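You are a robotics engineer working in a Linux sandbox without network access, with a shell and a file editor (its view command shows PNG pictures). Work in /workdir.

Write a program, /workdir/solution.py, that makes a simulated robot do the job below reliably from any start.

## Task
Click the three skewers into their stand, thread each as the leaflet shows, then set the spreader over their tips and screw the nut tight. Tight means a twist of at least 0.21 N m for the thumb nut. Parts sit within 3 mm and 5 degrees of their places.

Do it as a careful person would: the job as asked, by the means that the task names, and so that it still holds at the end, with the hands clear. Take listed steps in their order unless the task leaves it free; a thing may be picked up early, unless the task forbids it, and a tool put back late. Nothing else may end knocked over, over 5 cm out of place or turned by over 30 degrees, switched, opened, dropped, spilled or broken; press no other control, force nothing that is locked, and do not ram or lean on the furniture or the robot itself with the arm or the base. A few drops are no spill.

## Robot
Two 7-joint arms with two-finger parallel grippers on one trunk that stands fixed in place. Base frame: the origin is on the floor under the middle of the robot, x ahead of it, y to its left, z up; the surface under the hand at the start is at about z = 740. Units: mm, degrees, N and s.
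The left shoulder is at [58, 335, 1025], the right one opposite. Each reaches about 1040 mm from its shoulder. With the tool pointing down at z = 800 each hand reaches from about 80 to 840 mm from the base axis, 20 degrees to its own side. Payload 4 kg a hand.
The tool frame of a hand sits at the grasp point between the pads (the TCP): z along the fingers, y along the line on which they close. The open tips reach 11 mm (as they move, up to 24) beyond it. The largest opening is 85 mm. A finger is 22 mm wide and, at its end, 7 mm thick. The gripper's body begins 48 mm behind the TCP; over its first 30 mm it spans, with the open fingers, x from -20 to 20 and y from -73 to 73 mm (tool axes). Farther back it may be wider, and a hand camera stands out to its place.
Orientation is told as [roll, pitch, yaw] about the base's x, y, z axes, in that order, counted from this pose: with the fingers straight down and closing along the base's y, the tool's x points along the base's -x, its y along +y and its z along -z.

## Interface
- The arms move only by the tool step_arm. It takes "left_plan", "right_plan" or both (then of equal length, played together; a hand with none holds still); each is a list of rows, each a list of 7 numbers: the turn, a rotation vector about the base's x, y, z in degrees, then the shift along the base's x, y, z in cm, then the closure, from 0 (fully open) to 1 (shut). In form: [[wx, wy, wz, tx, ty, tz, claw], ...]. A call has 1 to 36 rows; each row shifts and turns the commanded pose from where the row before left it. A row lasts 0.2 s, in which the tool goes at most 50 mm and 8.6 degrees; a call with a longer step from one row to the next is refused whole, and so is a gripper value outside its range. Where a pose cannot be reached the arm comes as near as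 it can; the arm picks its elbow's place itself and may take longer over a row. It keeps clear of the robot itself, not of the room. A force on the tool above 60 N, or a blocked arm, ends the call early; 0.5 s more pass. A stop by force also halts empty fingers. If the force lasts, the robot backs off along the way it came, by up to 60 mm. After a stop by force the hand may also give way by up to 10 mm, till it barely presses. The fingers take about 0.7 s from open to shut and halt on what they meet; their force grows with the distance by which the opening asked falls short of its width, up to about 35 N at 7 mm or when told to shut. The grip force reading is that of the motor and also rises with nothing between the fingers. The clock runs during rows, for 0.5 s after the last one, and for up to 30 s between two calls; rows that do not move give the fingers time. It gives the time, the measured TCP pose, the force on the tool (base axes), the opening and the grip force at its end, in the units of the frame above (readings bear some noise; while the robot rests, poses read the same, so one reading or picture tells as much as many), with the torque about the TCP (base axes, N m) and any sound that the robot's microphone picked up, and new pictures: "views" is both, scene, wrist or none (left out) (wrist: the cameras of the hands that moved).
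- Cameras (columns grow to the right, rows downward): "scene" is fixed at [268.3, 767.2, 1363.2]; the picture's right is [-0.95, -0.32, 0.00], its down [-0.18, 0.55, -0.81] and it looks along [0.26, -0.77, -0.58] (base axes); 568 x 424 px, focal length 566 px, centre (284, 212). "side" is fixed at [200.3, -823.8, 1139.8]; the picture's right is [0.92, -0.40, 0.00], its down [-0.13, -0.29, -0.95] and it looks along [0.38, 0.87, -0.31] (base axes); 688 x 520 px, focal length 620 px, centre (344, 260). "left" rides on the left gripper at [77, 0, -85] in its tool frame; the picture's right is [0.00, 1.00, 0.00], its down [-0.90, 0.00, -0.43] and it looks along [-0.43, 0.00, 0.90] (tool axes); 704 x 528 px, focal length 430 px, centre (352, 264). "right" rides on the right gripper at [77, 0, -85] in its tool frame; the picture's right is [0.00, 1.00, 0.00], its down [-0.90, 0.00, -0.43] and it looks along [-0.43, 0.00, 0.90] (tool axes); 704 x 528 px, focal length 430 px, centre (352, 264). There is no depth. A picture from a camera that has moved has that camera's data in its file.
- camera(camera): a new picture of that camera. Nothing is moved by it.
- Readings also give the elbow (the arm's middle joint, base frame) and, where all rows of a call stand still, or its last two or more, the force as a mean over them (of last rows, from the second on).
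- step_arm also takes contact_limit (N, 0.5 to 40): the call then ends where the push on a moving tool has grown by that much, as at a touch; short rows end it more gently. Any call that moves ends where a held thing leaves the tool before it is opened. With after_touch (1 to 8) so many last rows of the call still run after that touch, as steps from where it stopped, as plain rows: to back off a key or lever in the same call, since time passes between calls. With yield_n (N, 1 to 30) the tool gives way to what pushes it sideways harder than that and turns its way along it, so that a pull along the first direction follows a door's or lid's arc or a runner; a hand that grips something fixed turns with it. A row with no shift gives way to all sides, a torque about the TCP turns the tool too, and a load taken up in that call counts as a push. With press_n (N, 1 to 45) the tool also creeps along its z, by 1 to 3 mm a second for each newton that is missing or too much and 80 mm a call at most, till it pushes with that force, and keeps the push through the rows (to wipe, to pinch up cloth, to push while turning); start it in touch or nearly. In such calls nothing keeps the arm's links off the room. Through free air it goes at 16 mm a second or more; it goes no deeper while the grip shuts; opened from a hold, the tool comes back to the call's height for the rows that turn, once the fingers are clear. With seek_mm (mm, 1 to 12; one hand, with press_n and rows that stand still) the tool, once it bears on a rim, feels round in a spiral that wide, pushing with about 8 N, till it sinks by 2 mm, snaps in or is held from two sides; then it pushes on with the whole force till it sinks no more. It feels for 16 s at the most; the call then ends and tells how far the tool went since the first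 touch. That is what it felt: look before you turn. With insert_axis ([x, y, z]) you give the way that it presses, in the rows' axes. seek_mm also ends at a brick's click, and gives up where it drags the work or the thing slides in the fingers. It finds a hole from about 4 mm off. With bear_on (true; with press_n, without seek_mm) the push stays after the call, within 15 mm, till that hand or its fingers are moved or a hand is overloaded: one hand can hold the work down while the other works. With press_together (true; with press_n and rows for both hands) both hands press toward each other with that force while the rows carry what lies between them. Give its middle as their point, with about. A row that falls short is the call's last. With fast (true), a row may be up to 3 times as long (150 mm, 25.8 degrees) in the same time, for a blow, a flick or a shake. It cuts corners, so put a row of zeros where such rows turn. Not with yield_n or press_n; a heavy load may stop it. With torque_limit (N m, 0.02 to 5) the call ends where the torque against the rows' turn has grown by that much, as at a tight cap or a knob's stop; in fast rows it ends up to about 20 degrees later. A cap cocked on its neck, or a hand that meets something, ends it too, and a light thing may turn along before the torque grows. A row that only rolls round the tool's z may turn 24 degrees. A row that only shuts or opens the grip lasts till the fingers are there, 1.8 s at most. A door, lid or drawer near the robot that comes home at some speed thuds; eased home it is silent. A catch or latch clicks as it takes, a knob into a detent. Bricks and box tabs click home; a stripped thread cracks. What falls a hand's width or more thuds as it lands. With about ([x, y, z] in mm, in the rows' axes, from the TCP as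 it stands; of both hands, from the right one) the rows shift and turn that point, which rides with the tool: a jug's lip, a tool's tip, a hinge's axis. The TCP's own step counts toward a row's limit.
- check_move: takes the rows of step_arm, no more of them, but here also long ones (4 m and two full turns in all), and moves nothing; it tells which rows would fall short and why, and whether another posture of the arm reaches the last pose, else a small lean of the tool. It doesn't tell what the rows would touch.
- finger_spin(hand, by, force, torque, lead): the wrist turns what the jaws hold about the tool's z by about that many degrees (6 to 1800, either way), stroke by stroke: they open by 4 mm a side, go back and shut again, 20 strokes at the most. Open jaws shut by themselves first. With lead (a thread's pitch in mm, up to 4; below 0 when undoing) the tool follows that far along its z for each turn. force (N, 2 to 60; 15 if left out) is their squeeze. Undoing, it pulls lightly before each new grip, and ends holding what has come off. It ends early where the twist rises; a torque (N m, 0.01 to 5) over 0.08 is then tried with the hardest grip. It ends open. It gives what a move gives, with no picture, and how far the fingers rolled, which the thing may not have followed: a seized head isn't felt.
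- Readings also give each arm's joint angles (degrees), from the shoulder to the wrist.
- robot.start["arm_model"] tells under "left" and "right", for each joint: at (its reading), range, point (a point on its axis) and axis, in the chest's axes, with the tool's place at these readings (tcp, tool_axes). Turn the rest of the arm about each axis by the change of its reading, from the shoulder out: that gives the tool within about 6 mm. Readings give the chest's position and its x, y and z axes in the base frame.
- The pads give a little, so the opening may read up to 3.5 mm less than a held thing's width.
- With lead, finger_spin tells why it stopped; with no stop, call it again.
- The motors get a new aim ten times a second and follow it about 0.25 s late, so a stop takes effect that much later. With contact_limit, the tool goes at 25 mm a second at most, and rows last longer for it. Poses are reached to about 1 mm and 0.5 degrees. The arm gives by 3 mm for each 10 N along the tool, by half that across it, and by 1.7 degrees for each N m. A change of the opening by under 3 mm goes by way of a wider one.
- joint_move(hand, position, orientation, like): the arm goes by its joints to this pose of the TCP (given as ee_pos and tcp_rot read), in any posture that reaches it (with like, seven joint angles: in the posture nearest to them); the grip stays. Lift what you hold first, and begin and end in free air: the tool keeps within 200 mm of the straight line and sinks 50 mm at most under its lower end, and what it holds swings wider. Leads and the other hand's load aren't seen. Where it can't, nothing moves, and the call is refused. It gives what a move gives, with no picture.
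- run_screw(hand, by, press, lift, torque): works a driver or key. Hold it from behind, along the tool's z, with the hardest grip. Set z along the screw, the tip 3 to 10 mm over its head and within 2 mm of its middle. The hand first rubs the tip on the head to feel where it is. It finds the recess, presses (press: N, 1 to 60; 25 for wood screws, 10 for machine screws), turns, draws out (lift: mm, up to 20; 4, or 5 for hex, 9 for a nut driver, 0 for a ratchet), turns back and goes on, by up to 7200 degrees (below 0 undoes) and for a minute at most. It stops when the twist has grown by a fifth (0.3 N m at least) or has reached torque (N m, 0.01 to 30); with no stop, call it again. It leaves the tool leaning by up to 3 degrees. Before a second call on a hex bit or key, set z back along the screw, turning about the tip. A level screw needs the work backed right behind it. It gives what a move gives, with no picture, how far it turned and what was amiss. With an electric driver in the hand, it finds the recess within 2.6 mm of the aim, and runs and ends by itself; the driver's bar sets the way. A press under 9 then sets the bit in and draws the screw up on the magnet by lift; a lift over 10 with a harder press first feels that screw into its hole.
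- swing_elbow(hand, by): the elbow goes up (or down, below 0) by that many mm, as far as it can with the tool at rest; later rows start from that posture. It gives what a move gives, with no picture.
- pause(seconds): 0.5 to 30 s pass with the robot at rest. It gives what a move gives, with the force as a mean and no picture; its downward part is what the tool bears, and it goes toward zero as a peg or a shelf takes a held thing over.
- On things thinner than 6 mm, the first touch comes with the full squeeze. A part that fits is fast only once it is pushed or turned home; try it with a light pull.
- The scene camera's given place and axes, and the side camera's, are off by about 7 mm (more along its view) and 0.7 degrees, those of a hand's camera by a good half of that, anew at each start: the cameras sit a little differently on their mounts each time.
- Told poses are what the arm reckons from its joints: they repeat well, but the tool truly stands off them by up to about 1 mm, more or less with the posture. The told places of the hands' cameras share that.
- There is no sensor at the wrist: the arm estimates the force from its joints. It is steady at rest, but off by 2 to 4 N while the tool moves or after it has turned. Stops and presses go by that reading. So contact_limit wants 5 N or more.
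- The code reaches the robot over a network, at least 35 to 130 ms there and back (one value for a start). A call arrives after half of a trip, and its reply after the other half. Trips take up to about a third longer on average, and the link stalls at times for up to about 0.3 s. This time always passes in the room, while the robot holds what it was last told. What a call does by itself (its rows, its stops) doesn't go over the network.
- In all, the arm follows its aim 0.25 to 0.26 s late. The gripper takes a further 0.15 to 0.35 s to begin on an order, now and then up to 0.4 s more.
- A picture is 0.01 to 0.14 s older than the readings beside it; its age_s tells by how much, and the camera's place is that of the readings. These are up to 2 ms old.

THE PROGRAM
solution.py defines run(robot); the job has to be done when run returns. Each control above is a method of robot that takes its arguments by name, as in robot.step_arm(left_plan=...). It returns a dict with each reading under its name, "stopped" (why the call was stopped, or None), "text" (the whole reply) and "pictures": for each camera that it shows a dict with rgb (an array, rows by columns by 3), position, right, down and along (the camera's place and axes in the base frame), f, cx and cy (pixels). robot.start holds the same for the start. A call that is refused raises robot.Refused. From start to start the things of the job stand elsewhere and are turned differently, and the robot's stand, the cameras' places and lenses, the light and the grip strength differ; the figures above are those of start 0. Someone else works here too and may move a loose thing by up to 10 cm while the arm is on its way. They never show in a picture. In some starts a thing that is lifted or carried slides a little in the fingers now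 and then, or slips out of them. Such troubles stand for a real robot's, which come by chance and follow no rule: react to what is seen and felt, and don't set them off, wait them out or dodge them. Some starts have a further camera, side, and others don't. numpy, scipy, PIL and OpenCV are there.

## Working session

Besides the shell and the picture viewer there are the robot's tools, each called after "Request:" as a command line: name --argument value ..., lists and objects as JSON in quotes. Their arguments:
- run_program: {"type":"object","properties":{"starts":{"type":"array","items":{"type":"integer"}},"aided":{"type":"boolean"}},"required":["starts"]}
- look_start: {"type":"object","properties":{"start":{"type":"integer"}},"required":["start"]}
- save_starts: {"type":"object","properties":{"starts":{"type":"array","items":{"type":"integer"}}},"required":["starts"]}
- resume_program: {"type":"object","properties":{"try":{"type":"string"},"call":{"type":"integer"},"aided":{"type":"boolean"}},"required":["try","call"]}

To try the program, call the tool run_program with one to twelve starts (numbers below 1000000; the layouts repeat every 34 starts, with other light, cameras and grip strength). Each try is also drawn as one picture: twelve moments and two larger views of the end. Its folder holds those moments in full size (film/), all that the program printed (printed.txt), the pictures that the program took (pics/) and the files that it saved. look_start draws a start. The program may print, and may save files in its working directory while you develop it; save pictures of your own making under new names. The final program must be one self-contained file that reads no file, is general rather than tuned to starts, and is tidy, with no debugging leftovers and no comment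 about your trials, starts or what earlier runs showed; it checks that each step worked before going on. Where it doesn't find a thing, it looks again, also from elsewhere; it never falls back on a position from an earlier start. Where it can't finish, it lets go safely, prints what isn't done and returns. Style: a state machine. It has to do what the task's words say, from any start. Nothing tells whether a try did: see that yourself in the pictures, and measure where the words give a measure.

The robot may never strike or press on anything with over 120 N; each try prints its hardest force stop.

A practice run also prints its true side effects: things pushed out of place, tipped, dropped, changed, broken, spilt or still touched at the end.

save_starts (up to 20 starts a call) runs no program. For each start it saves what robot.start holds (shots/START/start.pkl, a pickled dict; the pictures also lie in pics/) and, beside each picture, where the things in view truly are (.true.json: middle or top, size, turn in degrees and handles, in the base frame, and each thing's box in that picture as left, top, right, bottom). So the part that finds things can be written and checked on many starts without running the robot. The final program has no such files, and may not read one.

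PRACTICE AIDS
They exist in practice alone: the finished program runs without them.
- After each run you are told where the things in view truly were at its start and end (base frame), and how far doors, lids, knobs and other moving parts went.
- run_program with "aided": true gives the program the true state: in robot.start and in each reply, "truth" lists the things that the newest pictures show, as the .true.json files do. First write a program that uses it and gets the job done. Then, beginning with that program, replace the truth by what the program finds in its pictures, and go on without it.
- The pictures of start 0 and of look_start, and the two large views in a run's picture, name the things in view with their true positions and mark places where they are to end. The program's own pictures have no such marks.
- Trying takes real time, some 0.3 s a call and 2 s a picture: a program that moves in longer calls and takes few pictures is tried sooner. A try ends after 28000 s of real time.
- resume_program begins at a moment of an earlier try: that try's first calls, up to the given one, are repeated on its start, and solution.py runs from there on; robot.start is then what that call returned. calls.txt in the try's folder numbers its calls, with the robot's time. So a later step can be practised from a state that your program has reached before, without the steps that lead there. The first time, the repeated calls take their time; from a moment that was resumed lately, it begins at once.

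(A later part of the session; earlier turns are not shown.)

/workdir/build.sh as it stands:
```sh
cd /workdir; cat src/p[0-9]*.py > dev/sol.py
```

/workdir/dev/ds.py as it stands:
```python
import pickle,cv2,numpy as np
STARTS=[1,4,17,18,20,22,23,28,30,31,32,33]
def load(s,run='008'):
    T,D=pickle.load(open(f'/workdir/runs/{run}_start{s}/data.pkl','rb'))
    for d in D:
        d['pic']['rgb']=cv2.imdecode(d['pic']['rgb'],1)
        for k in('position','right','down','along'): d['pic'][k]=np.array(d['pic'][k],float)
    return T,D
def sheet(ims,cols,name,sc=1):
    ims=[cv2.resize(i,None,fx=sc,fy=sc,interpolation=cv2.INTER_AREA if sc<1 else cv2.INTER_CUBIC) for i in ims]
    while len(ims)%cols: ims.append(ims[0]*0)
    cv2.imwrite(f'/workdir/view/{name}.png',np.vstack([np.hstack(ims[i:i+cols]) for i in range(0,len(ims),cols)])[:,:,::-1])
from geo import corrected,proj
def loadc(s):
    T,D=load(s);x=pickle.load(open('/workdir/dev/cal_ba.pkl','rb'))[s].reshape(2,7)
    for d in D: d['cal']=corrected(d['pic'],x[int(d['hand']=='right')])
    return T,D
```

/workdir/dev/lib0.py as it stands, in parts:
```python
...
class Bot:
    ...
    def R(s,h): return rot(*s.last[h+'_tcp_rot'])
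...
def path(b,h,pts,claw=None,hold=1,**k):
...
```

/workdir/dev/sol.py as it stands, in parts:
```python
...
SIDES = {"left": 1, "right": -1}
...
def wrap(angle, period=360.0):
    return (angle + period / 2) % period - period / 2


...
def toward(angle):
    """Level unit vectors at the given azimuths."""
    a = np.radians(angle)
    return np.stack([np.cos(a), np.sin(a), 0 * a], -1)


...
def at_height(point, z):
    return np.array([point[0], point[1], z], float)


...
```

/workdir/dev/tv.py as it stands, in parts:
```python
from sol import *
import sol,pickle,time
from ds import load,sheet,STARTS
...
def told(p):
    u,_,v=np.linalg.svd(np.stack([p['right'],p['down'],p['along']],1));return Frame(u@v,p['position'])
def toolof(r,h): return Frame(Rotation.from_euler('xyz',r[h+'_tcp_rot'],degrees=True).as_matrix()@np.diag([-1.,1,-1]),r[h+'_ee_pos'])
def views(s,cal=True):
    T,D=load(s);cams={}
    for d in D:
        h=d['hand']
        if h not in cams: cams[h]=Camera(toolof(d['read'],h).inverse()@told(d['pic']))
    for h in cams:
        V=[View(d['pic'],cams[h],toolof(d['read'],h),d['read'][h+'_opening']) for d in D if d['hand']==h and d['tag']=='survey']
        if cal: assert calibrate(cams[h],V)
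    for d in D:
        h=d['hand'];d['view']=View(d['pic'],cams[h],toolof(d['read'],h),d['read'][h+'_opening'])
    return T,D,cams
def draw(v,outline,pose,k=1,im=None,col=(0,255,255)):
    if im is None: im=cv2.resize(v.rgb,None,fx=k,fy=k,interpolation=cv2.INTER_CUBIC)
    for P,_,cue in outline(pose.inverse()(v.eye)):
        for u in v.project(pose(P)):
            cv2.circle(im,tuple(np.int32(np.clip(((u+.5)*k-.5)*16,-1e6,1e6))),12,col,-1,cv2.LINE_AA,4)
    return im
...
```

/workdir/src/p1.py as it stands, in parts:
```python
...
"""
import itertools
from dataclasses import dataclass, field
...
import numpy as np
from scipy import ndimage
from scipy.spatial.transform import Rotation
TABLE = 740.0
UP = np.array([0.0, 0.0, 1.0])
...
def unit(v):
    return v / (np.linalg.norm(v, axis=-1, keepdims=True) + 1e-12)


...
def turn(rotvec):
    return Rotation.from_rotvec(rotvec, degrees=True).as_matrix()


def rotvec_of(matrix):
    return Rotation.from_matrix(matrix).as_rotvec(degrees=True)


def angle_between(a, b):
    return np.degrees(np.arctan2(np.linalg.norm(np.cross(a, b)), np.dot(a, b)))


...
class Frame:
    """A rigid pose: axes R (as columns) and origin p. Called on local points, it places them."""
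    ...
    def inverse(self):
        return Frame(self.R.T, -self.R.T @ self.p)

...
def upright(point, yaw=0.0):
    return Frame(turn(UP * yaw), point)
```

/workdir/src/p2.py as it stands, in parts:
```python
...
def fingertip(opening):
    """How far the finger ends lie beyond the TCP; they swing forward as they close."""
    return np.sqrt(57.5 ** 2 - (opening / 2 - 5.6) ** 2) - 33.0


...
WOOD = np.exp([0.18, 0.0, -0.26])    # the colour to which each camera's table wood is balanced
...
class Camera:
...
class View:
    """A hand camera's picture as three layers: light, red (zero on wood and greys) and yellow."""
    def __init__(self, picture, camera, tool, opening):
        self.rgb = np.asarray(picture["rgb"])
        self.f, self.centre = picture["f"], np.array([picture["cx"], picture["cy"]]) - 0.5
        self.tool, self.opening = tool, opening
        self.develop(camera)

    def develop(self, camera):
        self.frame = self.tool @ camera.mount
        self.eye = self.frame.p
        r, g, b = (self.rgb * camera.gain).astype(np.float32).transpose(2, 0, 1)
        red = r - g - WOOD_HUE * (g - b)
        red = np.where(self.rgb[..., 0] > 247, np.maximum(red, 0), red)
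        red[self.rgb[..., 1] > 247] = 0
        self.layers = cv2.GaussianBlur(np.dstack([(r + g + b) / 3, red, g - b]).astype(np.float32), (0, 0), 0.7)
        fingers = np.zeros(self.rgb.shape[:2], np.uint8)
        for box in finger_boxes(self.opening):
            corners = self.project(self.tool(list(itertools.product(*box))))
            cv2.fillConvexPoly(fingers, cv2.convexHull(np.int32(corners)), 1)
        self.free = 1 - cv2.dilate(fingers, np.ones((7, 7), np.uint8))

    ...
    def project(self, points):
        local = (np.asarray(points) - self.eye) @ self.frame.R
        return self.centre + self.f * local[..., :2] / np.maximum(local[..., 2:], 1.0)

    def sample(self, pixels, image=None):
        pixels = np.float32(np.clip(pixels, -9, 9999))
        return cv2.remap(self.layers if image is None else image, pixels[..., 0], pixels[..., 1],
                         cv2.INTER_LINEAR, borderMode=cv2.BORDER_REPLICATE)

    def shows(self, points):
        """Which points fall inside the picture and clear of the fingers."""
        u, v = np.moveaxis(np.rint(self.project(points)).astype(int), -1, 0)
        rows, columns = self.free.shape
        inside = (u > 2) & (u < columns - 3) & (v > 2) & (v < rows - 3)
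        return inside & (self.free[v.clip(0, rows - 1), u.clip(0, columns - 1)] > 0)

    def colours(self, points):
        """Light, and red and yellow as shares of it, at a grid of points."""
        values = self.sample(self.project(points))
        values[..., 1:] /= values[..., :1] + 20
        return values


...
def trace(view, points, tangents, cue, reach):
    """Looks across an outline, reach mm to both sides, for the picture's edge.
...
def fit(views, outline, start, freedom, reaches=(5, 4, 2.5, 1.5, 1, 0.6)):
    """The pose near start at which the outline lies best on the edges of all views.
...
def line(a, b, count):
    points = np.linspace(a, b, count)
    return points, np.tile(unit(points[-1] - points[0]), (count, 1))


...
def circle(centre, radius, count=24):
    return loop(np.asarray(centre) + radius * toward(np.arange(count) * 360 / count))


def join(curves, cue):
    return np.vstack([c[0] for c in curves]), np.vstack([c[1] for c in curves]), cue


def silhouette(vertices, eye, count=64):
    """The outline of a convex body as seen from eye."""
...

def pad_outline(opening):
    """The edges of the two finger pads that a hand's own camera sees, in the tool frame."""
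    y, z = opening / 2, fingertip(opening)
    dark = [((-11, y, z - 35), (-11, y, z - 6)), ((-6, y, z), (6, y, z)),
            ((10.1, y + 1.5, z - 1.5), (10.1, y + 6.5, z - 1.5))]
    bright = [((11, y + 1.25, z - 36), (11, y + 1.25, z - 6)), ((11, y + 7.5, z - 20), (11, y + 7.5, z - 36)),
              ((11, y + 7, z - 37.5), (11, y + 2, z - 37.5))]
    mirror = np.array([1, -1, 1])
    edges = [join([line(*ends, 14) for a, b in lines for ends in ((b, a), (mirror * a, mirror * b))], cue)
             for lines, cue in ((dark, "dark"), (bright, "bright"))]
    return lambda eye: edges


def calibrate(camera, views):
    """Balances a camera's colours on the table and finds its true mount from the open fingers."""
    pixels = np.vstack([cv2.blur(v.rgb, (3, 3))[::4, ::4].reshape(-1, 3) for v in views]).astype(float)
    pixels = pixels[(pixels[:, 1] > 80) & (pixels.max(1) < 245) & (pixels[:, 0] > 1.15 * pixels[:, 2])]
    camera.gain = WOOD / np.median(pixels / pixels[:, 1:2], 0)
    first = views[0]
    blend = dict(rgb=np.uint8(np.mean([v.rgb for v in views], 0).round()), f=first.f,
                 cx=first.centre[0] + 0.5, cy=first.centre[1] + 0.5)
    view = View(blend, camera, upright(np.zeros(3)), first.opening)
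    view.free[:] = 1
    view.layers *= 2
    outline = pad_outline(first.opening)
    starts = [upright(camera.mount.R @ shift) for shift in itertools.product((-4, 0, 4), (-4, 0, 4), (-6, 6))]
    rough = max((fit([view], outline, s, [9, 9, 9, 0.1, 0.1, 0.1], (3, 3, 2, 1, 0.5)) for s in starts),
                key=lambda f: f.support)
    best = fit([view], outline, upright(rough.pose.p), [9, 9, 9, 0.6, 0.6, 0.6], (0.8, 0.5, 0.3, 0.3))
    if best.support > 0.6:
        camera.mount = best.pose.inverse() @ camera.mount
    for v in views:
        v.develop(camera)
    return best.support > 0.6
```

```bash
cd /workdir && python - <<'E'
s=open('src/p2.py').read()
i=s.index('def pad_outline');j=s.index('def calibrate')
open('dev/pads.py','w').write('from sol import *\n'+s[i:j])
s=s[:i]+'''# ---------------------------------------------------------------- calibration

def balance(camera, views):
    """Sets a camera's colour gains from views that show mostly table."""
    pixels = np.vstack([cv2.blur(v.rgb, (3, 3))[::4, ::4].reshape(-1, 3) for v in views]).astype(float)
    pixels = pixels[(pixels[:, 1] > 80) & (pixels.max(1) < 245) & (pixels[:, 0] > 1.12 * pixels[:, 2])]
    camera.gain = WOOD / np.median(pixels / pixels[:, 1:2], 0)


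def track_features(views):
    """Features seen in several views: for each sighting its view, its picture ray and its track."""
    sift = cv2.SIFT_create(1200, contrastThreshold=0.02, enable_precise_upscale=True)
    rays, descriptors = [], []
    for view in views:
        keys, described = sift.detectAndCompute(cv2.cvtColor(view.rgb, cv2.COLOR_RGB2GRAY),
                                                cv2.erode(view.free, np.ones((41, 41), np.uint8)))
        small = [k.size < 14 for k in keys]
        rays.append(np.array([[*(k.pt - view.centre) / view.f, 1] for k in keys])[small])
        descriptors.append(described[small])
    first = np.cumsum([0] + [len(r) for r in rays])
    directions = np.vstack([r @ v.frame.R.T for r, v in zip(rays, views)])
    links = []
    for i, j in itertools.combinations(range(len(views)), 2):
        matches = cv2.BFMatcher().knnMatch(descriptors[i], descriptors[j], k=2)
        pairs = np.array([(a.queryIdx + first[i], a.trainIdx + first[j]) for a, b in matches
                          if a.distance < 0.7 * b.distance], int).reshape(-1, 2)
        a, b, baseline = directions[pairs[:, 0]], directions[pairs[:, 1]], views[j].eye - views[i].eye
        normal = np.cross(a, b)
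        z = views[i].eye[2] + a[:, 2] * (np.cross(baseline, b) * normal).sum(1) / ((normal ** 2).sum(1) + 1e-12)
        links.append(pairs[(abs(unit(normal) @ baseline) < 16) & (z > TABLE - 30) & (z < TABLE + 210)])
    links = np.vstack(links)
    graph = sparse.coo_matrix((np.ones(len(links)), links.T), shape=(first[-1], first[-1]))
    track = sparse.csgraph.connected_components(graph, directed=False)[1]
    shared = np.bincount(track)[track] > 1
    return np.repeat(np.arange(len(views)), np.diff(first))[shared], np.vstack(rays)[shared], track[shared]


def calibrate(cameras, views):
    """Corrects the cameras' mounts so that all views agree with each other and with the table's height."""
    source, rays, track = track_features(views)
    track = np.unique(track, return_inverse=True)[1]
    gather = sparse.csr_matrix((np.ones(len(track)), (track, np.arange(len(track)))))
    owner = [[c is v.camera for c in cameras].index(True) for v in views]
    axes, eyes = np.array([v.frame.R for v in views]), np.array([v.eye for v in views])
    expected = np.array([[4, 4, 6, 0.4, 0.4, 0.4]] * len(cameras) + [[0.25] * 3 + [0.035] * 3] * len(views))

    def triangulate(errors):
        errors = errors.reshape(-1, 6) * expected
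        errors = errors[owner] + errors[len(cameras):]
        eye = (eyes + np.einsum("nij,nj->ni", axes, errors[:, :3]))[source]
        turned = (axes @ turn(errors[:, 3:]))[source]
        sight = unit(np.einsum("nij,nj->ni", turned, rays))
        across = np.eye(3) - sight[:, :, None] * sight[:, None]
        points = np.linalg.solve((gather @ across.reshape(-1, 9)).reshape(-1, 3, 3) + 1e-9 * np.eye(3),
                                 (gather @ np.einsum("nij,nj->ni", across, eye))[..., None])[..., 0]
        local = np.einsum("nji,nj->ni", turned, points[track] - eye)
        return points[:, 2] - TABLE, (local[:, :2] / local[:, 2:] - rays[:, :2]) * views[0].f

    def residuals(errors, limit, sound, flat):
        heights, misses = triangulate(errors)
        misses = misses[sound].ravel()
        softened = misses / (1 + (3 * misses / limit) ** 2) ** 0.25
        return np.r_[softened / 0.4, np.tanh(heights[flat]), errors]

    errors = np.zeros(expected.size)
    for limit, band in ((16, 0), (4, 0), (1.5, 3.5), (0.8, 2)):
        heights, misses = triangulate(errors)
        sound = gather @ (np.linalg.norm(misses, axis=1) > limit) == 0
        errors = optimize.least_squares(residuals, errors, max_nfev=5,
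                                        args=(limit, sound[track], sound & (abs(heights) < band))).x
    for camera, error in zip(cameras, errors.reshape(-1, 6) * expected):
        camera.mount = camera.mount @ Frame(turn(error[3:]), error[:3])
    for view in views:
        view.develop()
    return sound.sum() > 60
'''
s=s.replace('''        self.tool, self.opening = tool, opening
        self.develop(camera)

    def develop(self, camera):
        self.frame = self.tool @ camera.mount''','''        self.camera, self.tool, self.opening = camera, tool, opening
        self.develop()

    def develop(self):
        self.frame = self.tool @ self.camera.mount''').replace('(self.rgb * camera.gain)','(self.rgb * self.camera.gain)')
open('src/p2.py','w').write(s)
s=open('src/p1.py').read().replace('from scipy import ndimage','from scipy import ndimage, optimize, sparse')
open('src/p1.py','w').write(s)
s=open('dev/tv.py').read()
i=s.index('    for h in cams:');j=s.index('    return T,D,cams')
s=s[:i]+'''    f=f'/workdir/dev/cache/cam{s}.pkl'
    import os
    if cal is True and os.path.exists(f): cams=pickle.load(open(f,'rb'));cal=False
    for d in D:
        h=d['hand'];d['view']=View(d['pic'],cams[h],toolof(d['read'],h),d['read'][h+'_opening'])
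    if cal:
        for h in cams: balance(cams[h],[d['view'] for d in D if d['hand']==h and d['tag']=='survey'])
        assert calibrate(list(cams.values()),[d['view'] for d in D if d['tag'] in('survey','stand','start')])
        for d in D: d['view'].develop()
        pickle.dump(cams,open(f,'wb'))
'''+s[j:]
open('dev/tv.py','w').write(s)
E
sh build.sh; cd dev; mkdir -p cache; cat > t1.py <<'E'
from tv import *
from pads import pad_outline
BA=pickle.load(open('cal_ba.pkl','rb'));E=[];ims=[]
for s in STARTS:
    t=time.time();T,D,cams=views(s,2)
    for a,h in enumerate(('left','right')):
        M=[toolof(d['read'],h).inverse()@told(d['pic']) for d in D if d['hand']==h]
        m=Frame(Rotation.from_matrix([k.R for k in M]).mean().as_matrix(),np.mean([k.p for k in M],0))
        c=m.inverse()@cams[h].mount;x=np.r_[c.p,rotvec_of(c.R)];b=BA[s].reshape(2,7)[a,:6]
        d=[d for d in D if d['hand']==h][2];v=View(d['pic'],cams[h],upright([0,0,0]),85.2);v.free[:]=1;v.layers*=2
        f=fit([v],pad_outline(85.2),upright([0,0,0]),[3,3,3,.01,.01,.01],(2,1,.5,.3));E.append(np.r_[x-b,f.pose.p])
        print(s,h[0],x,x-b,f.pose.p,'%.2f %.1f'%(f.support,time.time()-t))
print(np.mean(E,0),np.std(E,0))
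sheet([draw(v,pad_outline(85.2),f.pose,2)[640:]],1,'a')
E
python t1.py
```

```text
1 l [ 2.1  -0.13  4.99  0.07  0.01  0.03] [-0.05 -0.12  0.19  0.01 -0.01  0.03] [0.36 0.02 0.36] 0.67 3.7
1 r [ 3.41  4.05  7.26  0.6  -0.47  0.24] [ 0.12  0.11  0.44  0.05 -0.04  0.  ] [0.39 0.4  0.01] 0.70 3.7
4 l [-3.42 -1.58 -4.75  0.45  0.22  0.06] [ 0.15 -0.16 -0.52 -0.02  0.01  0.01] [ 0.7  -0.32 -0.41] 0.71 3.7
4 r [-0.38  3.92  2.98 -0.48 -0.09 -0.  ] [ 0.24 -0.3  -0.32 -0.03 -0.03 -0.02] [ 0.3  -0.41 -0.05] 0.76 3.7
17 l [-0.69  2.99  1.9  -0.07  0.04 -0.16] [-0.34  0.   -0.08 -0.05  0.01 -0.05] [0.24 0.31 0.38] 0.74 3.2
17 r [ 0.99 -0.37  2.61  0.23  0.26  0.1 ] [-0.27  0.25  0.24  0.04 -0.   -0.05] [-0.25 -0.4   1.05] 0.73 3.2
18 l [-0.6  -1.41  7.94 -0.02  0.16 -0.31] [-0.15 -0.54  1.86 -0.04  0.05 -0.01] [-0.01 -0.18  2.  ] 0.66 4.1
18 r [-0.41 -0.1   0.47  0.03  0.65  0.  ] [-1.02 -0.02  1.27 -0.02  0.11  0.06] [-0.41 -0.42  1.35] 0.77 4.1
20 l [ 1.74 -3.55  6.73 -0.01  0.34 -0.04] [-0.82  0.41 -0.26  0.    0.01 -0.05] [ 0.5  -0.53  0.12] 0.66 4.4
20 r [ 0.12 -3.97  1.01  0.34  0.05  0.2 ] [-0.25 -0.11 -0.17 -0.   -0.   -0.06] [0.14 0.01 0.56] 0.69 4.5
22 l [-0.36 -0.72  0.67  0.06 -0.31  0.18] [-0.23  0.38  1.04  0.09  0.02  0.02] [ 0.3  -0.26  2.31] 0.64 4.0
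22 r [ 2.38  0.21 -3.55 -0.18  0.03 -0.28] [-0.44 -0.41  0.54  0.01  0.03 -0.02] [ 0.02 -0.21  1.84] 0.70 4.1
23 l [-1.33 -4.61  1.16  0.15 -0.25 -0.14] [-0.28 -0.27  0.28 -0.08 -0.09 -0.09] [ 0.75  0.26 -0.34] 0.59 3.7
23 r [-3.53 -1.52 -3.64 -0.12  0.31  0.12] [-0.35 -0.72  0.42 -0.04 -0.01 -0.03] [ 0.1   0.09 -0.62] 0.72 3.7
28 l [-3.56  2.32 -0.72 -0.2   0.11  0.62] [-0.34 -0.09  0.49 -0.    0.05 -0.03] [ 0.31 -0.07  0.29] 0.65 3.6
28 r [-2.    1.    7.61 -0.25 -0.11  0.25] [-1.01  0.09  0.16  0.04  0.09  0.01] [ 0.2  -0.37  0.67] 0.67 3.6
30 l [-1.32  0.32  5.79 -0.1  -0.08 -0.59] [ 0.49 -0.02  1.    0.12 -0.01  0.07] [0.17 0.43 0.51] 0.68 3.3
30 r [ 4.89  0.57  4.83 -0.51 -0.1   0.25] [-0.52 -0.76  0.44 -0.09  0.12  0.06] [ 0.18 -0.36  0.52] 0.69 3.3
31 l [-2.13  0.94 -5.9  -0.15 -0.08 -0.05] [-0.96  0.28  0.38  0.01 -0.01 -0.01] [ 0.26 -0.26  0.33] 0.65 3.8
31 r [ 7.31  3.6  -6.32  0.48  0.17  0.18] [-1.81 -0.19  0.56 -0.    0.07  0.01] [ 0.53 -0.88  0.75] 0.77 3.8
32 l [ 0.1   1.81  5.1  -0.09  0.21 -0.19] [-0.06  0.08  0.52 -0.03  0.09  0.05] [-0.07 -0.    0.7 ] 0.73 3.5
32 r [ 1.35  2.28 -5.74 -0.37  0.16  0.09] [-0.56  0.62  0.05 -0.01  0.08  0.06] [ 0.17 -0.22  0.36] 0.73 3.5
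33 l [ 0.33  0.88 -5.27  0.01 -0.32  0.53] [-0.18  0.54 -0.23  0.12 -0.04 -0.01] [ 0.08 -0.2  -0.01] 0.72 5.0
33 r [-4.17 -4.95 -1.05 -0.04 -0.11  0.04] [ 0.13  0.17 -0.09  0.09 -0.08 -0.02] [ 0.   -0.17 -0.15] 0.68 5.0
[-0.35 -0.03  0.34  0.01  0.02 -0.    0.21 -0.16  0.52] [0.49 0.35 0.54 0.06 0.05 0.04 0.26 0.3  0.73]
```

```bash
cd /workdir/dev && sed 's/^    for camera, error in zip(cameras/    print(np.histogram(heights[sound],np.arange(-4.25,8,.5))[0])\n&/' sol.py > sol_.py && cp sol_.py sol.py && python -c "
from tv import *
for s in (18,22,23,1,4): views(s,2)
"; sh ../build.sh
```

```text
[ 1  5  0  3  4  6 17 12 17 13 12  9  6  3  4  4  1  2  4 10  3  6  8  3]
[ 7 15 13 19 12 20 10  6 15 14  5 11  7  7  6  3  5  4  4  2  3  4  3  2]
[ 2  2  3  1  3  9  6 19 22 17 14  2  5  6  5  7  6 10  6  8  5  8  5  5]
[ 1  1  1  3  2  8 15 18 23 14 10 10 10  8  5  5 12  5  6  3  9  3  8 10]
[ 3  0  1  4  3  7 12  8 18 20 10  2  5  8  5  5  7  6  3  5 12  4  4  1]
```

View /workdir/view/a.png

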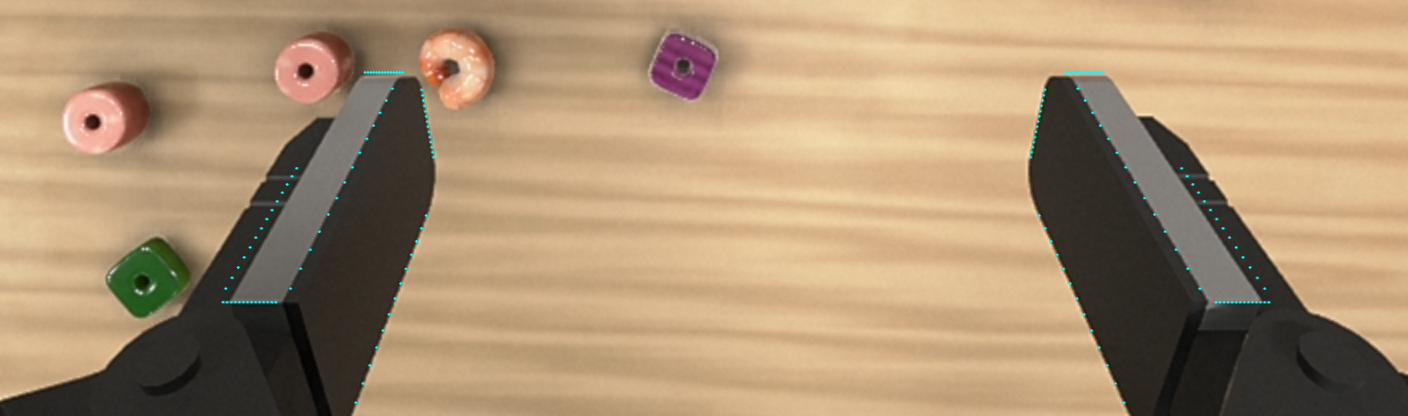

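```bash
cd /workdir/dev && cat > t2.py <<'E'
from tv import *
BA=pickle.load(open('cal_ba.pkl','rb'))
def pad(q,opening=85.2,split=False):
    y, z = opening / 2, fingertip(opening)
    dark = [((-11, y+q[0], z - 35), (-11, y+q[1], z - 7)), ((-5, y+q[2], z), (5, y+q[3], z)),
            ((9.5, y + 1.5, z - 1.7+q[4]), (9.5, y + 5.5, z - 1.7+q[4]))]
    bright = [((11, y + 1.25+q[5], z - 36), (11, y + 1.25+q[6], z - 6)), ((11, y + 6.5+q[7], z - 16), (11, y + 6.5+q[8], z - 36)),
              ((11, y + 6, z - 37.5+q[9]), (11, y + 2, z - 37.5+q[9]))]
    mirror = np.array([1, -1, 1])
    edges = [join([line(*ends, 14) for a, b in lines for ends in ((b, a), (mirror * a, mirror * b))], cue)
             for lines, cue in ((dark, "dark"), (bright, "bright"))]
    return lambda eye: edges
VV=[]
for s in STARTS:
    T,D,cams=views(s)
    for a,h in enumerate(('left','right')):
        M=[toolof(d['read'],h).inverse()@told(d['pic']) for d in D if d['hand']==h]
        m=Frame(Rotation.from_matrix([k.R for k in M]).mean().as_matrix(),np.mean([k.p for k in M],0));b=BA[s].reshape(2,7)[a,:6]
        cams[h].mount=m@Frame(turn(b[3:]),b[:3]);V=[]
        for d in [d for d in D if d['hand']==h][1:6]:
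            v=View(d['pic'],cams[h],upright([0,0,0]),85.2);v.free[:]=1;v.layers*=2;V.append(v)
        VV.append(V)
q=np.zeros(10)
for it in range(4):
    J=[];Y=[];P=[]
    for V in VV:
        f=fit(V,pad(q),upright([0,0,0]),[3,3,3,.01,.01,.01],(2,1,.5,.3));P.append(np.r_[f.pose.p,f.support])
        for v in V:
          for k in(0,1):
            p,t,c=pad(q)(0)[k];n,o,st,sz=trace(v,f.pose(p),t,c,.6);ok=st>.7
            J.append(np.array([((pad(q+np.eye(10)[i])(0)[k][0]-p)*n).sum(1) for i in range(10)]).T[ok]);Y.append(o[ok])
    J=np.vstack(J);Y=np.concatenate(Y);q+=np.linalg.lstsq(J,Y,rcond=None)[0];print(q,Y.std(),np.mean(P,0),np.std(P,0))
P=[]
for V in VV:
    f=fit(V,pad(q),upright([0,0,0]),[3,3,3,.01,.01,.01],(2,1,.5,.3))
    f=fit(V,pad(q),f.pose,[9,9,9,3,3,3],(.5,.3,.3,.3));P.append(np.r_[f.pose.p,rotvec_of(f.pose.R),f.support])
print(np.mean(P,0),np.std(P,0),np.abs(P).max(0))
E
python t2.py
```

```text
[-0.06 -0.04 -0.   -0.01  0.01  0.15  0.13 -0.03 -0.04 -0.04] 0.10082624584328555 [0.28 0.16 0.26 0.96] [0.35 0.35 0.57 0.01]
[-0.06 -0.04  0.   -0.01 -0.01  0.14  0.12 -0.03 -0.05 -0.06] 0.08384728574776162 [0.29 0.16 0.27 0.97] [0.35 0.35 0.57 0.01]
[-0.06 -0.05  0.01  0.   -0.04  0.14  0.12 -0.04 -0.05 -0.08] 0.08347661704100051 [0.3  0.16 0.28 0.97] [0.35 0.35 0.57 0.01]
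[-0.07 -0.05  0.01  0.01 -0.07  0.13  0.11 -0.05 -0.06 -0.1 ] 0.0840890444635865 [0.31 0.16 0.3  0.97] [0.35 0.35 0.57 0.01]
[ 0.34  0.16  0.33  0.02  0.09 -0.01  0.97] [0.34 0.35 0.56 0.08 0.11 0.09 0.01] [1.08 0.81 1.52 0.16 0.28 0.2  0.98]
```

```bash
cd /workdir && cp src/p2.py dev/p2_with_ba.py && python - <<'E'
s=open('src/p2.py').read()
i=s.index('def balance')
s=s[:i]+'''def pad_outline(opening):
    """The edges of the two finger pads that a hand's own camera sees, in the tool frame."""
    y, z = opening / 2, fingertip(opening)
    dark = [((-11, y, z - 35), (-11, y, z - 7)), ((-5, y, z), (5, y, z)),
            ((9.5, y + 1.5, z - 1.7), (9.5, y + 5.5, z - 1.7))]
    bright = [((11, y + 1.4, z - 36), (11, y + 1.4, z - 6)), ((11, y + 6.5, z - 16), (11, y + 6.5, z - 36)),
              ((11, y + 6, z - 37.5), (11, y + 2, z - 37.5))]
    mirror = np.array([1, -1, 1])
    edges = [join([line(*ends, 14) for a, b in lines for ends in ((b, a), (mirror * a, mirror * b))], cue)
             for lines, cue in ((dark, "dark"), (bright, "bright"))]
    return lambda eye: edges


def calibrate(camera, views):
    """Balances a camera's colours on the table and finds its true mount from the open fingers."""
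    pixels = np.vstack([cv2.blur(v.rgb, (3, 3))[::4, ::4].reshape(-1, 3) for v in views]).astype(float)
    pixels = pixels[(pixels[:, 1] > 80) & (pixels.max(1) < 245) & (pixels[:, 0] > 1.12 * pixels[:, 2])]
    camera.gain = WOOD / np.median(pixels / pixels[:, 1:2], 0)
    from_tool = [copy.copy(v) for v in views]
    for view in from_tool:
        view.tool = upright(np.zeros(3))
        view.develop()
        view.free[:] = 1
        view.layers *= 2
    outline = pad_outline(views[0].opening)
    starts = [upright(camera.mount.R @ shift) for shift in itertools.product((-5, 0, 5), repeat=3)]
    rough = max((fit(from_tool, outline, s, [9, 9, 9, 0.1, 0.1, 0.1], (3, 3, 2, 1, 0.5)) for s in starts),
                key=lambda f: f.support)
    best = fit(from_tool, outline, rough.pose, [9, 9, 9, 2, 2, 2], (0.8, 0.5, 0.3, 0.3))
    if best.support < 0.7:
        return False
    camera.mount = best.pose.inverse() @ camera.mount
    for view in views:
        view.develop()
    return True
'''
open('src/p2.py','w').write(s)
s=open('src/p1.py').read().replace('from scipy import ndimage, optimize, sparse','from scipy import ndimage').replace('import itertools','import copy\nimport itertools')
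open('src/p1.py','w').write(s)
s=open('dev/tv.py').read()
s=s.replace("for h in cams: balance(","for h in cams: assert calibrate(").replace("        assert calibrate(list(cams.values()),[d['view'] for d in D if d['tag'] in('survey','stand','start')])\n","")
open('dev/tv.py','w').write(s)
E
sh build.sh; cd dev; rm cache/*; cat > t3.py <<'E'
from tv import *
import collections
G=collections.defaultdict(list)
g=np.arange(-25,25,.125)+.0625
for s in STARTS:
    T,D,cams=views(s)
    for d in D:
        if d['tag'][0]=='high':
          v=d['view']
          for t in d['read']['truth']:
            c=np.array(t['centre'])
            if t['tilt'] or 'stand' in t['name'] or angle_between(v.eye-c,UP)>14: continue
            c[2]=t['foot_top_z'][0]+(6.5 if 'shr' in t['name'] else t['size'][2]-1 if 'tom' not in t['name'] else 12)
            P=upright(c,t['yaw'])(np.stack([*np.meshgrid(g,-g),np.zeros((400,400))],-1))
            if v.shows(P).all(): G[t['name']].append(v.sample(v.project(P),np.dstack([v.rgb*v.camera.gain,v.layers[...,1]]).astype(np.float32)))
ims=[]
for k,L in G.items():
    m=np.mean(L,0)
    for it in range(2):
        A=[];W=[]
        for a in L:
            try: w=cv2.findTransformECC(m[...,3].copy(),a[...,3].copy(),np.eye(2,3,dtype=np.float32),cv2.MOTION_TRANSLATION)[1]
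            except: continue
            W.append(w);A.append(a)
        mw=np.mean(W,0)-np.eye(2,3);m=np.mean([cv2.warpAffine(a,np.float32(w-mw),(400,400),flags=cv2.INTER_LINEAR|cv2.WARP_INVERSE_MAP,borderMode=cv2.BORDER_REPLICATE) for a,w in zip(A,W)],0)
    print(k,len(L),np.std(W,0)[:,2]/8);np.save('cache/mean_'+k.split()[-1]+'.npy',m)
    if 'sau' in k or 'tom' in k: continue
    im=np.uint8(m[...,:3].clip(0,255));r=np.dstack([np.uint8((128+m[...,3]*3).clip(0,255))]*3)
    for i in(im,r): i[::40,::4]=255;i[::4,::40]=255
    ims+=[im,r]
sheet(ims[::2]+ims[1::2],3,'a')
E
python t3.py
```

```text
Traceback (most recent call last):
  File "/workdir/dev/t3.py", line 6, in <module>
    T,D,cams=views(s)
             ~~~~~^^^
  File "/workdir/dev/tv.py", line 19, in views
    for h in cams: assert calibrate(cams[h],[d['view'] for d in D if d['hand']==h and d['tag']=='survey'])
                          ~~~~~~~~~^^^^^^^^^^^^^^^^^^^^^^^^^^^^^^^^^^^^^^^^^^^^^^^^^^^^^^^^^^^^^^^^^^^^^^^
AssertionError
```

View /workdir/view/a.png

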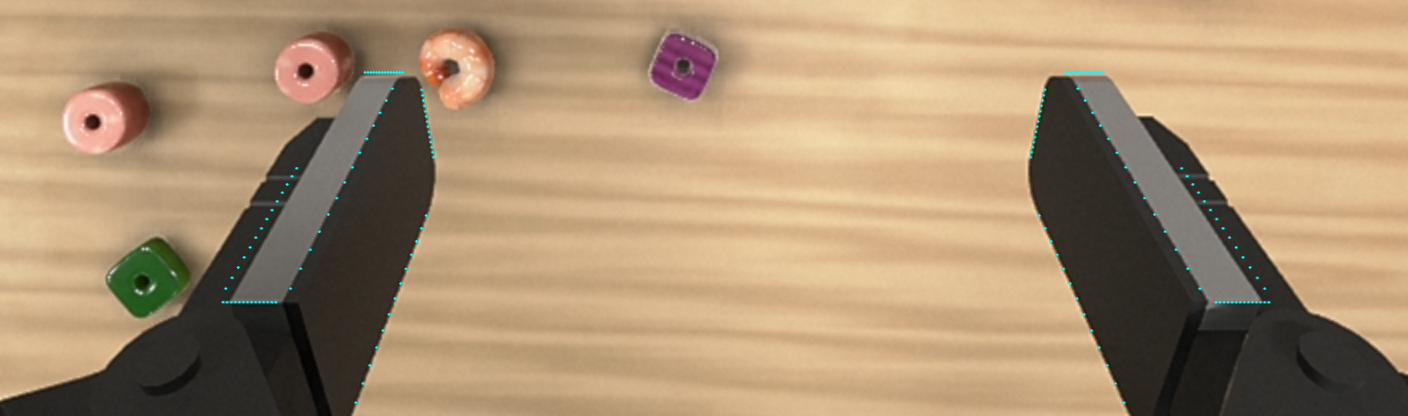

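```bash
cd /workdir && python - <<'E'
s=open('src/p2.py').read()
s=s.replace("itertools.product((-5, 0, 5), repeat=3)]","itertools.product((-7, 0, 7), repeat=3)]").replace("(3, 3, 2, 1, 0.5)) for s in starts","(7, 5, 3, 2, 1, 0.5)) for s in starts").replace("[9, 9, 9, 0.1, 0.1, 0.1]","[9, 9, 9, 0.05, 0.05, 0.05]")
s=s.replace("    if best.support < 0.7:\n","    camera.dbg=(rough.support,best.support,best.pose.p,rotvec_of(best.pose.R))\n    if best.support < 0.7:\n")
open('src/p2.py','w').write(s)
E
sh build.sh; cd dev; cat > t4.py <<'E'
from tv import *
X=[]
for s in range(34):
    r=pickle.load(open(f'../shots/{s}/start.pkl','rb'))
    for h in SIDES:
        p=r['pictures'][h];c=Camera(toolof(r,h).inverse()@told(p));t=time.time()
        ok=calibrate(c,[View(p,c,toolof(r,h),r[h+'_opening'])]);X.append(np.r_[c.dbg[2],c.dbg[3]])
        if c.dbg[1]<.9: print(s,h,r[h+'_opening'],c.dbg,time.time()-t)
print(np.std(X,0),np.abs(X).max(0))
E
python t4.py; sed -i '/camera.dbg/d' ../src/p2.py; sh ../build.sh; rm cache/*; python t3.py
```

```text
1 left 85.3 (0.8879212605112305, 0.894095474262277, array([ 2.45, -1.39, -4.13]), array([ 0.03,  0.01, -0.12])) 0.5043125152587891
3 left 85.3 (0.8878646147961464, 0.8783624065624258, array([  4.08,  -4.33, -10.32]), array([-0.06, -0.05,  0.11])) 0.49181294441223145
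6 right 85.2 (0.7122221274800223, 0.7730757802718058, array([1.42, 0.52, 6.63]), array([-0.28, -0.2 ,  0.26])) 0.5108113288879395
9 left 85.3 (0.8848431051500818, 0.8893604866507159, array([ 4.53, -2.4 , -5.09]), array([ 0.21, -0.27,  0.27])) 0.34107255935668945
15 left 85.1 (0.8395891743292948, 0.8622688707828103, array([-3.16, -0.51,  7.09]), array([-0.17,  0.23, -0.51])) 0.3719794750213623
25 left 85.1 (0.66422030423312, 0.8739348448910895, array([ 5.22, -2.71,  1.48]), array([ 0.12,  0.85, -0.85])) 0.4310948848724365
29 left 85.3 (0.7837737005052047, 0.8594981218021626, array([5.39, 3.27, 7.07]), array([-0.17,  0.73, -0.44])) 0.3660862445831299
31 left 85.2 (0.8794476173032589, 0.8861831895019092, array([-1.26,  0.96,  6.27]), array([-0.2 ,  0.14, -0.33])) 0.31159448623657227
[3.36 2.63 4.98 0.24 0.31 0.29] [ 7.82  8.82 13.49  0.72  0.85  0.85]
green pepper square 17 [0.57 0.61]
cherry tomato 21 [0.97 0.79]
curled shrimp 40 [0.96 0.91]
red onion square 20 [0.75 0.83]
sausage round 15 [0.75 0.74]
```

View /workdir/view/a.png

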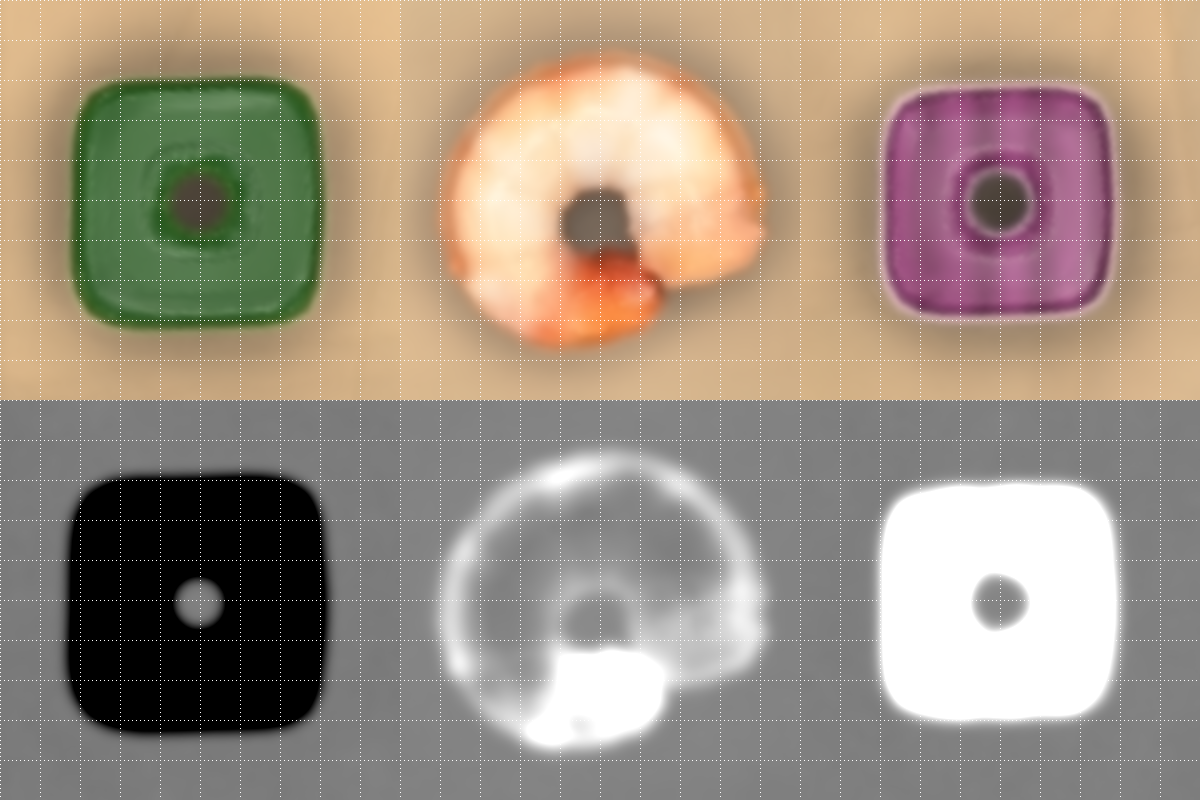

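```bash
cd /workdir/dev; cat > t5.py <<'E'
from tv import *
import collections,sys
ANG=np.arange(0,360,10.)
def body(radii,profile): return np.vstack([(radii-i)[:,None]*toward(ANG)+UP*z for i,z in profile])
def sq(half,n): 
    d=toward(ANG);return half/(abs(d[:,0])**n+abs(d[:,1])**n)**(1/n)
def rounded(h,r): return [(r*(1-np.cos(a)),s*(h/2-r+r*np.sin(a))) for a in np.radians([0,20,40,65,90]) for s in(1,-1)]
def model(k,q):
    one=np.ones(36)
    if k=='round': V=body(q[0]*one,rounded(21,q[1]));return lambda e:[(*silhouette(V,e),'red'),(*circle(UP*q[3],q[2],16),'dark')]
    if k=='tomato':
        V=body(q[0]*one,[(q[1]*(z/12)**2+q[4]*(z/12)**4,z) for z in np.linspace(-12,12,13)]);return lambda e:[(*silhouette(V,e),'red'),(*circle(UP*q[3],q[2],16),'dark')]
    if k=='pepper': V=body(sq(q[0],q[2]),rounded(10,q[1]));return lambda e:[(*silhouette(V,e),'green')]
    if k=='onion':
        V=body(sq(q[0],q[2]),[(0,q[1])]);return lambda e:[(*silhouette(V,e),'red')]
    if k=='shrimp':
        V=body(np.interp(ANG,ANG[::2],q[3:],period=360),rounded(2*q[0],q[0]));return lambda e:[(*silhouette(V,e),'red'),(*circle(UP*q[2],q[1],16),'dark')]
Q=dict(round=[17,2.5,4.1,10],tomato=[14,3.5,4.1,11.5,1],pepper=[16,2,5],onion=[14.3,5,5],shrimp=[5.5,4,0,21,20.7,20.8,21.2,21.7,21.2,20.4,19.7,19.2,19,18.3,17.3,16.7,15.7,14,14,15.5,20])
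Q={k:np.array(v,float) for k,v in Q.items()}
G=collections.defaultdict(list)
def slim(v,c):
    v=copy.copy(v);u=np.int32(v.project(c));a=np.maximum(u-110,0);b=u+110
    v.layers=v.layers[a[1]:b[1],a[0]:b[0]].copy();v.free=v.free[a[1]:b[1],a[0]:b[0]].copy();v.rgb=None;v.centre=v.centre-a;return v
for s in STARTS:
    T,D,cams=views(s)
    moved=set(tuple(t['centre']) for t in T)
    for t in T[1:]:
        if t['tilt'] or s in(22,28): continue
        c=at_height(t['centre'],np.mean(t['foot_top_z']));k=[k for k in Q if k in t['name']][0]
        p=upright(c,t['yaw'])
        if k=='shrimp': p=upright(p([-.4,-2.6,0]),t['yaw'])
        for h in SIDES:
            V=[slim(d['view'],c) for d in D if d['hand']==h and d['view'].shows(circle(c,25)[0]).all() and np.linalg.norm(d['view'].eye-c)<400]
            if len(V)>=3: G[k].append((p,V))
for k,q in Q.items():
    for it in range(5):
        H=np.eye(len(q))*3;g=np.zeros(len(q));E=[]
        for p,V in G[k]:
            m=model(k,q);f=fit(V,m,p,[3,3,3,.01,.01,5],(2,1.5,1,.6));E.append(np.r_[f.pose.p-p.p,wrap(f.pose.yaw-p.yaw),f.support])
            if f.support<.6: continue
            J=[];Y=[];ms=[model(k,q+.02*np.eye(len(q))[i]) for i in range(len(q))]
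            for v in V:
                e=f.pose.inverse()(v.eye);ps=[x(e) for x in ms]
                for j,(P,t,c) in enumerate(m(e)):
                    n,o,st,sz=trace(v,f.pose(P),t@f.pose.R.T,c,1.);w=st.clip(0,1)/(1+(o/.6)**2)
                    J.append(np.column_stack([np.array([((x[j][0]-P)*(n@f.pose.R)).sum(1)/.02 for x in ps]).T,n,np.cross(f.pose(P)-f.pose.p,n)[:,2]/20])*w[:,None]);Y.append(o*w)
            J=np.vstack(J);Y=np.concatenate(Y);A,B=J[:,:-4],J[:,-4:];Pj=B@np.linalg.inv(B.T@B+np.eye(4)*.3)
            A=A-Pj@(B.T@A);H+=A.T@A;g+=A.T@Y
        q+=np.linalg.solve(H,g)
    print(k,len(G[k]),q,'\n   ',np.mean(E,0),np.std(E,0),np.min(E,0)[-1])
E
python t5.py
```

```text
round 19 [16.14  2.76  3.94  9.72] 
    [-0.6   0.16 -0.2   0.06  0.8 ] [0.59 0.45 0.61 0.44 0.06] 0.6458044794900913
tomato 19 [14.34  4.27  3.9  11.9   0.39] 
    [-0.54 -0.23  0.5  -0.05  0.85] [0.6  0.43 0.65 0.26 0.09] 0.6770611017992887
pepper 17 [15.71  2.29  4.92] 
    [-0.81  0.27 -0.45  0.32  0.87] [0.73 0.46 0.59 0.43 0.04] 0.7882425242661852
onion 22 [14.23  5.18  4.69] 
    [-0.57 -0.22  0.64  0.46  0.87] [0.61 0.48 0.77 0.52 0.06] 0.7160761746727486
shrimp 29 [ 4.08  4.29  0.5  21.08 21.35 21.75 21.96 21.64 20.77 20.73 20.26 20.04 19.43 18.83 17.78 16.81 15.62 14.46 13.61 14.48 20.53] 
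    [-0.44 -0.14 -0.62  4.51  0.72] [0.72 0.72 0.88 1.88 0.06] 0.5965744024894221
```

```bash
cd /workdir/dev; cat > t6.py <<'E'
from tv import *
import collections
G=collections.defaultdict(list)
for s in STARTS:
    T,D,cams=views(s)
    for d in D[2:]:
        v=d['view']
        for t in d['read']['truth']:
            c=np.array(t['centre'])
            if 'stand' in t['name'] or angle_between(v.eye-c,UP)>35: continue
            c[2]+=t['size'][2]*.3
            P=circle(c,9)[0][None]
            if v.shows(circle(c,20)[0]).all(): G[t['name']].append(np.median(v.colours(P)[0],0))
            if 'shr' in t['name'] and v.shows(circle(c,20)[0]).all(): G['tail'].append(np.median(v.colours(circle(upright(c,t['yaw'])([2,-11,-2]),2.5)[0][None])[0],0))
for k,L in G.items(): print(k,len(L));print(np.percentile(L,[0,2,10,50,90,98,100],axis=0).T)
ims=[]
X,Y=np.meshgrid(np.arange(1000,200,-1.5),np.arange(560,-600,-1.5),indexing='ij');P=np.dstack([X,Y,X*0+744])
for s in (4,18,22,28):
    T,D,cams=views(s);A=0;W=1e-9
    for d in D:
        if d['tag']=='survey':
            v=d['view'];c=v.colours(P);clip=v.sample(v.project(P),v.rgb).max(2)>247
            w=(v.shows(P)*np.exp(-np.linalg.norm(P[...,:2]-v.eye[:2],axis=2)/40)*np.where(clip,.003,1))[...,None];A=A+c*w;W=W+w
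    A=A/W;ims+=[np.dstack([np.uint8((A[...,2]*500+30).clip(0,255))]*3),np.uint8(np.dstack([128+A[...,1]*100,128+A[...,1]*500,A[...,0]]).clip(0,255))]
sheet(ims,2,'a',.8)
E
python t6.py
```

```text
curled shrimp 271
[[127.75 140.39 180.76 218.77 246.69 251.4  253.37]
 [ -0.05  -0.05  -0.     0.     0.13   0.14   0.16]
 [  0.03   0.07   0.11   0.17   0.19   0.2    0.2 ]]
tail 271
[[ 69.31  77.4   98.32 134.54 159.43 170.48 188.52]
 [  0.02   0.17   0.29   0.46   0.56   0.63   0.71]
 [  0.19   0.22   0.24   0.29   0.34   0.37   0.41]]
red onion square 248
[[ 56.26  69.2   85.   108.08 150.82 240.68 251.26]
 [  0.01   0.05   0.47   0.9    0.99   1.03   1.04]
 [ -0.44  -0.42  -0.41  -0.36  -0.17   0.     0.09]]
cherry tomato 218
[[ 69.89  73.05  92.87 114.99 128.1  135.33 138.33]
 [  0.82   0.94   1.05   1.21   1.28   1.32   1.35]
 [  0.1    0.12   0.14   0.17   0.21   0.23   0.25]]
sausage round 217
[[117.02 132.45 163.4  197.46 226.39 243.83 253.04]
 [  0.     0.03   0.12   0.29   0.34   0.35   0.36]
 [ -0.01   0.05   0.07   0.08   0.09   0.09   0.11]]
green pepper square 218
[[ 25.95  34.65  45.19  61.77 108.21 169.96 212.5 ]
 [ -1.71  -1.62  -1.46  -1.22  -0.43  -0.18  -0.07]
 [  0.07   0.13   0.25   0.7    0.84   0.92   0.97]]
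```

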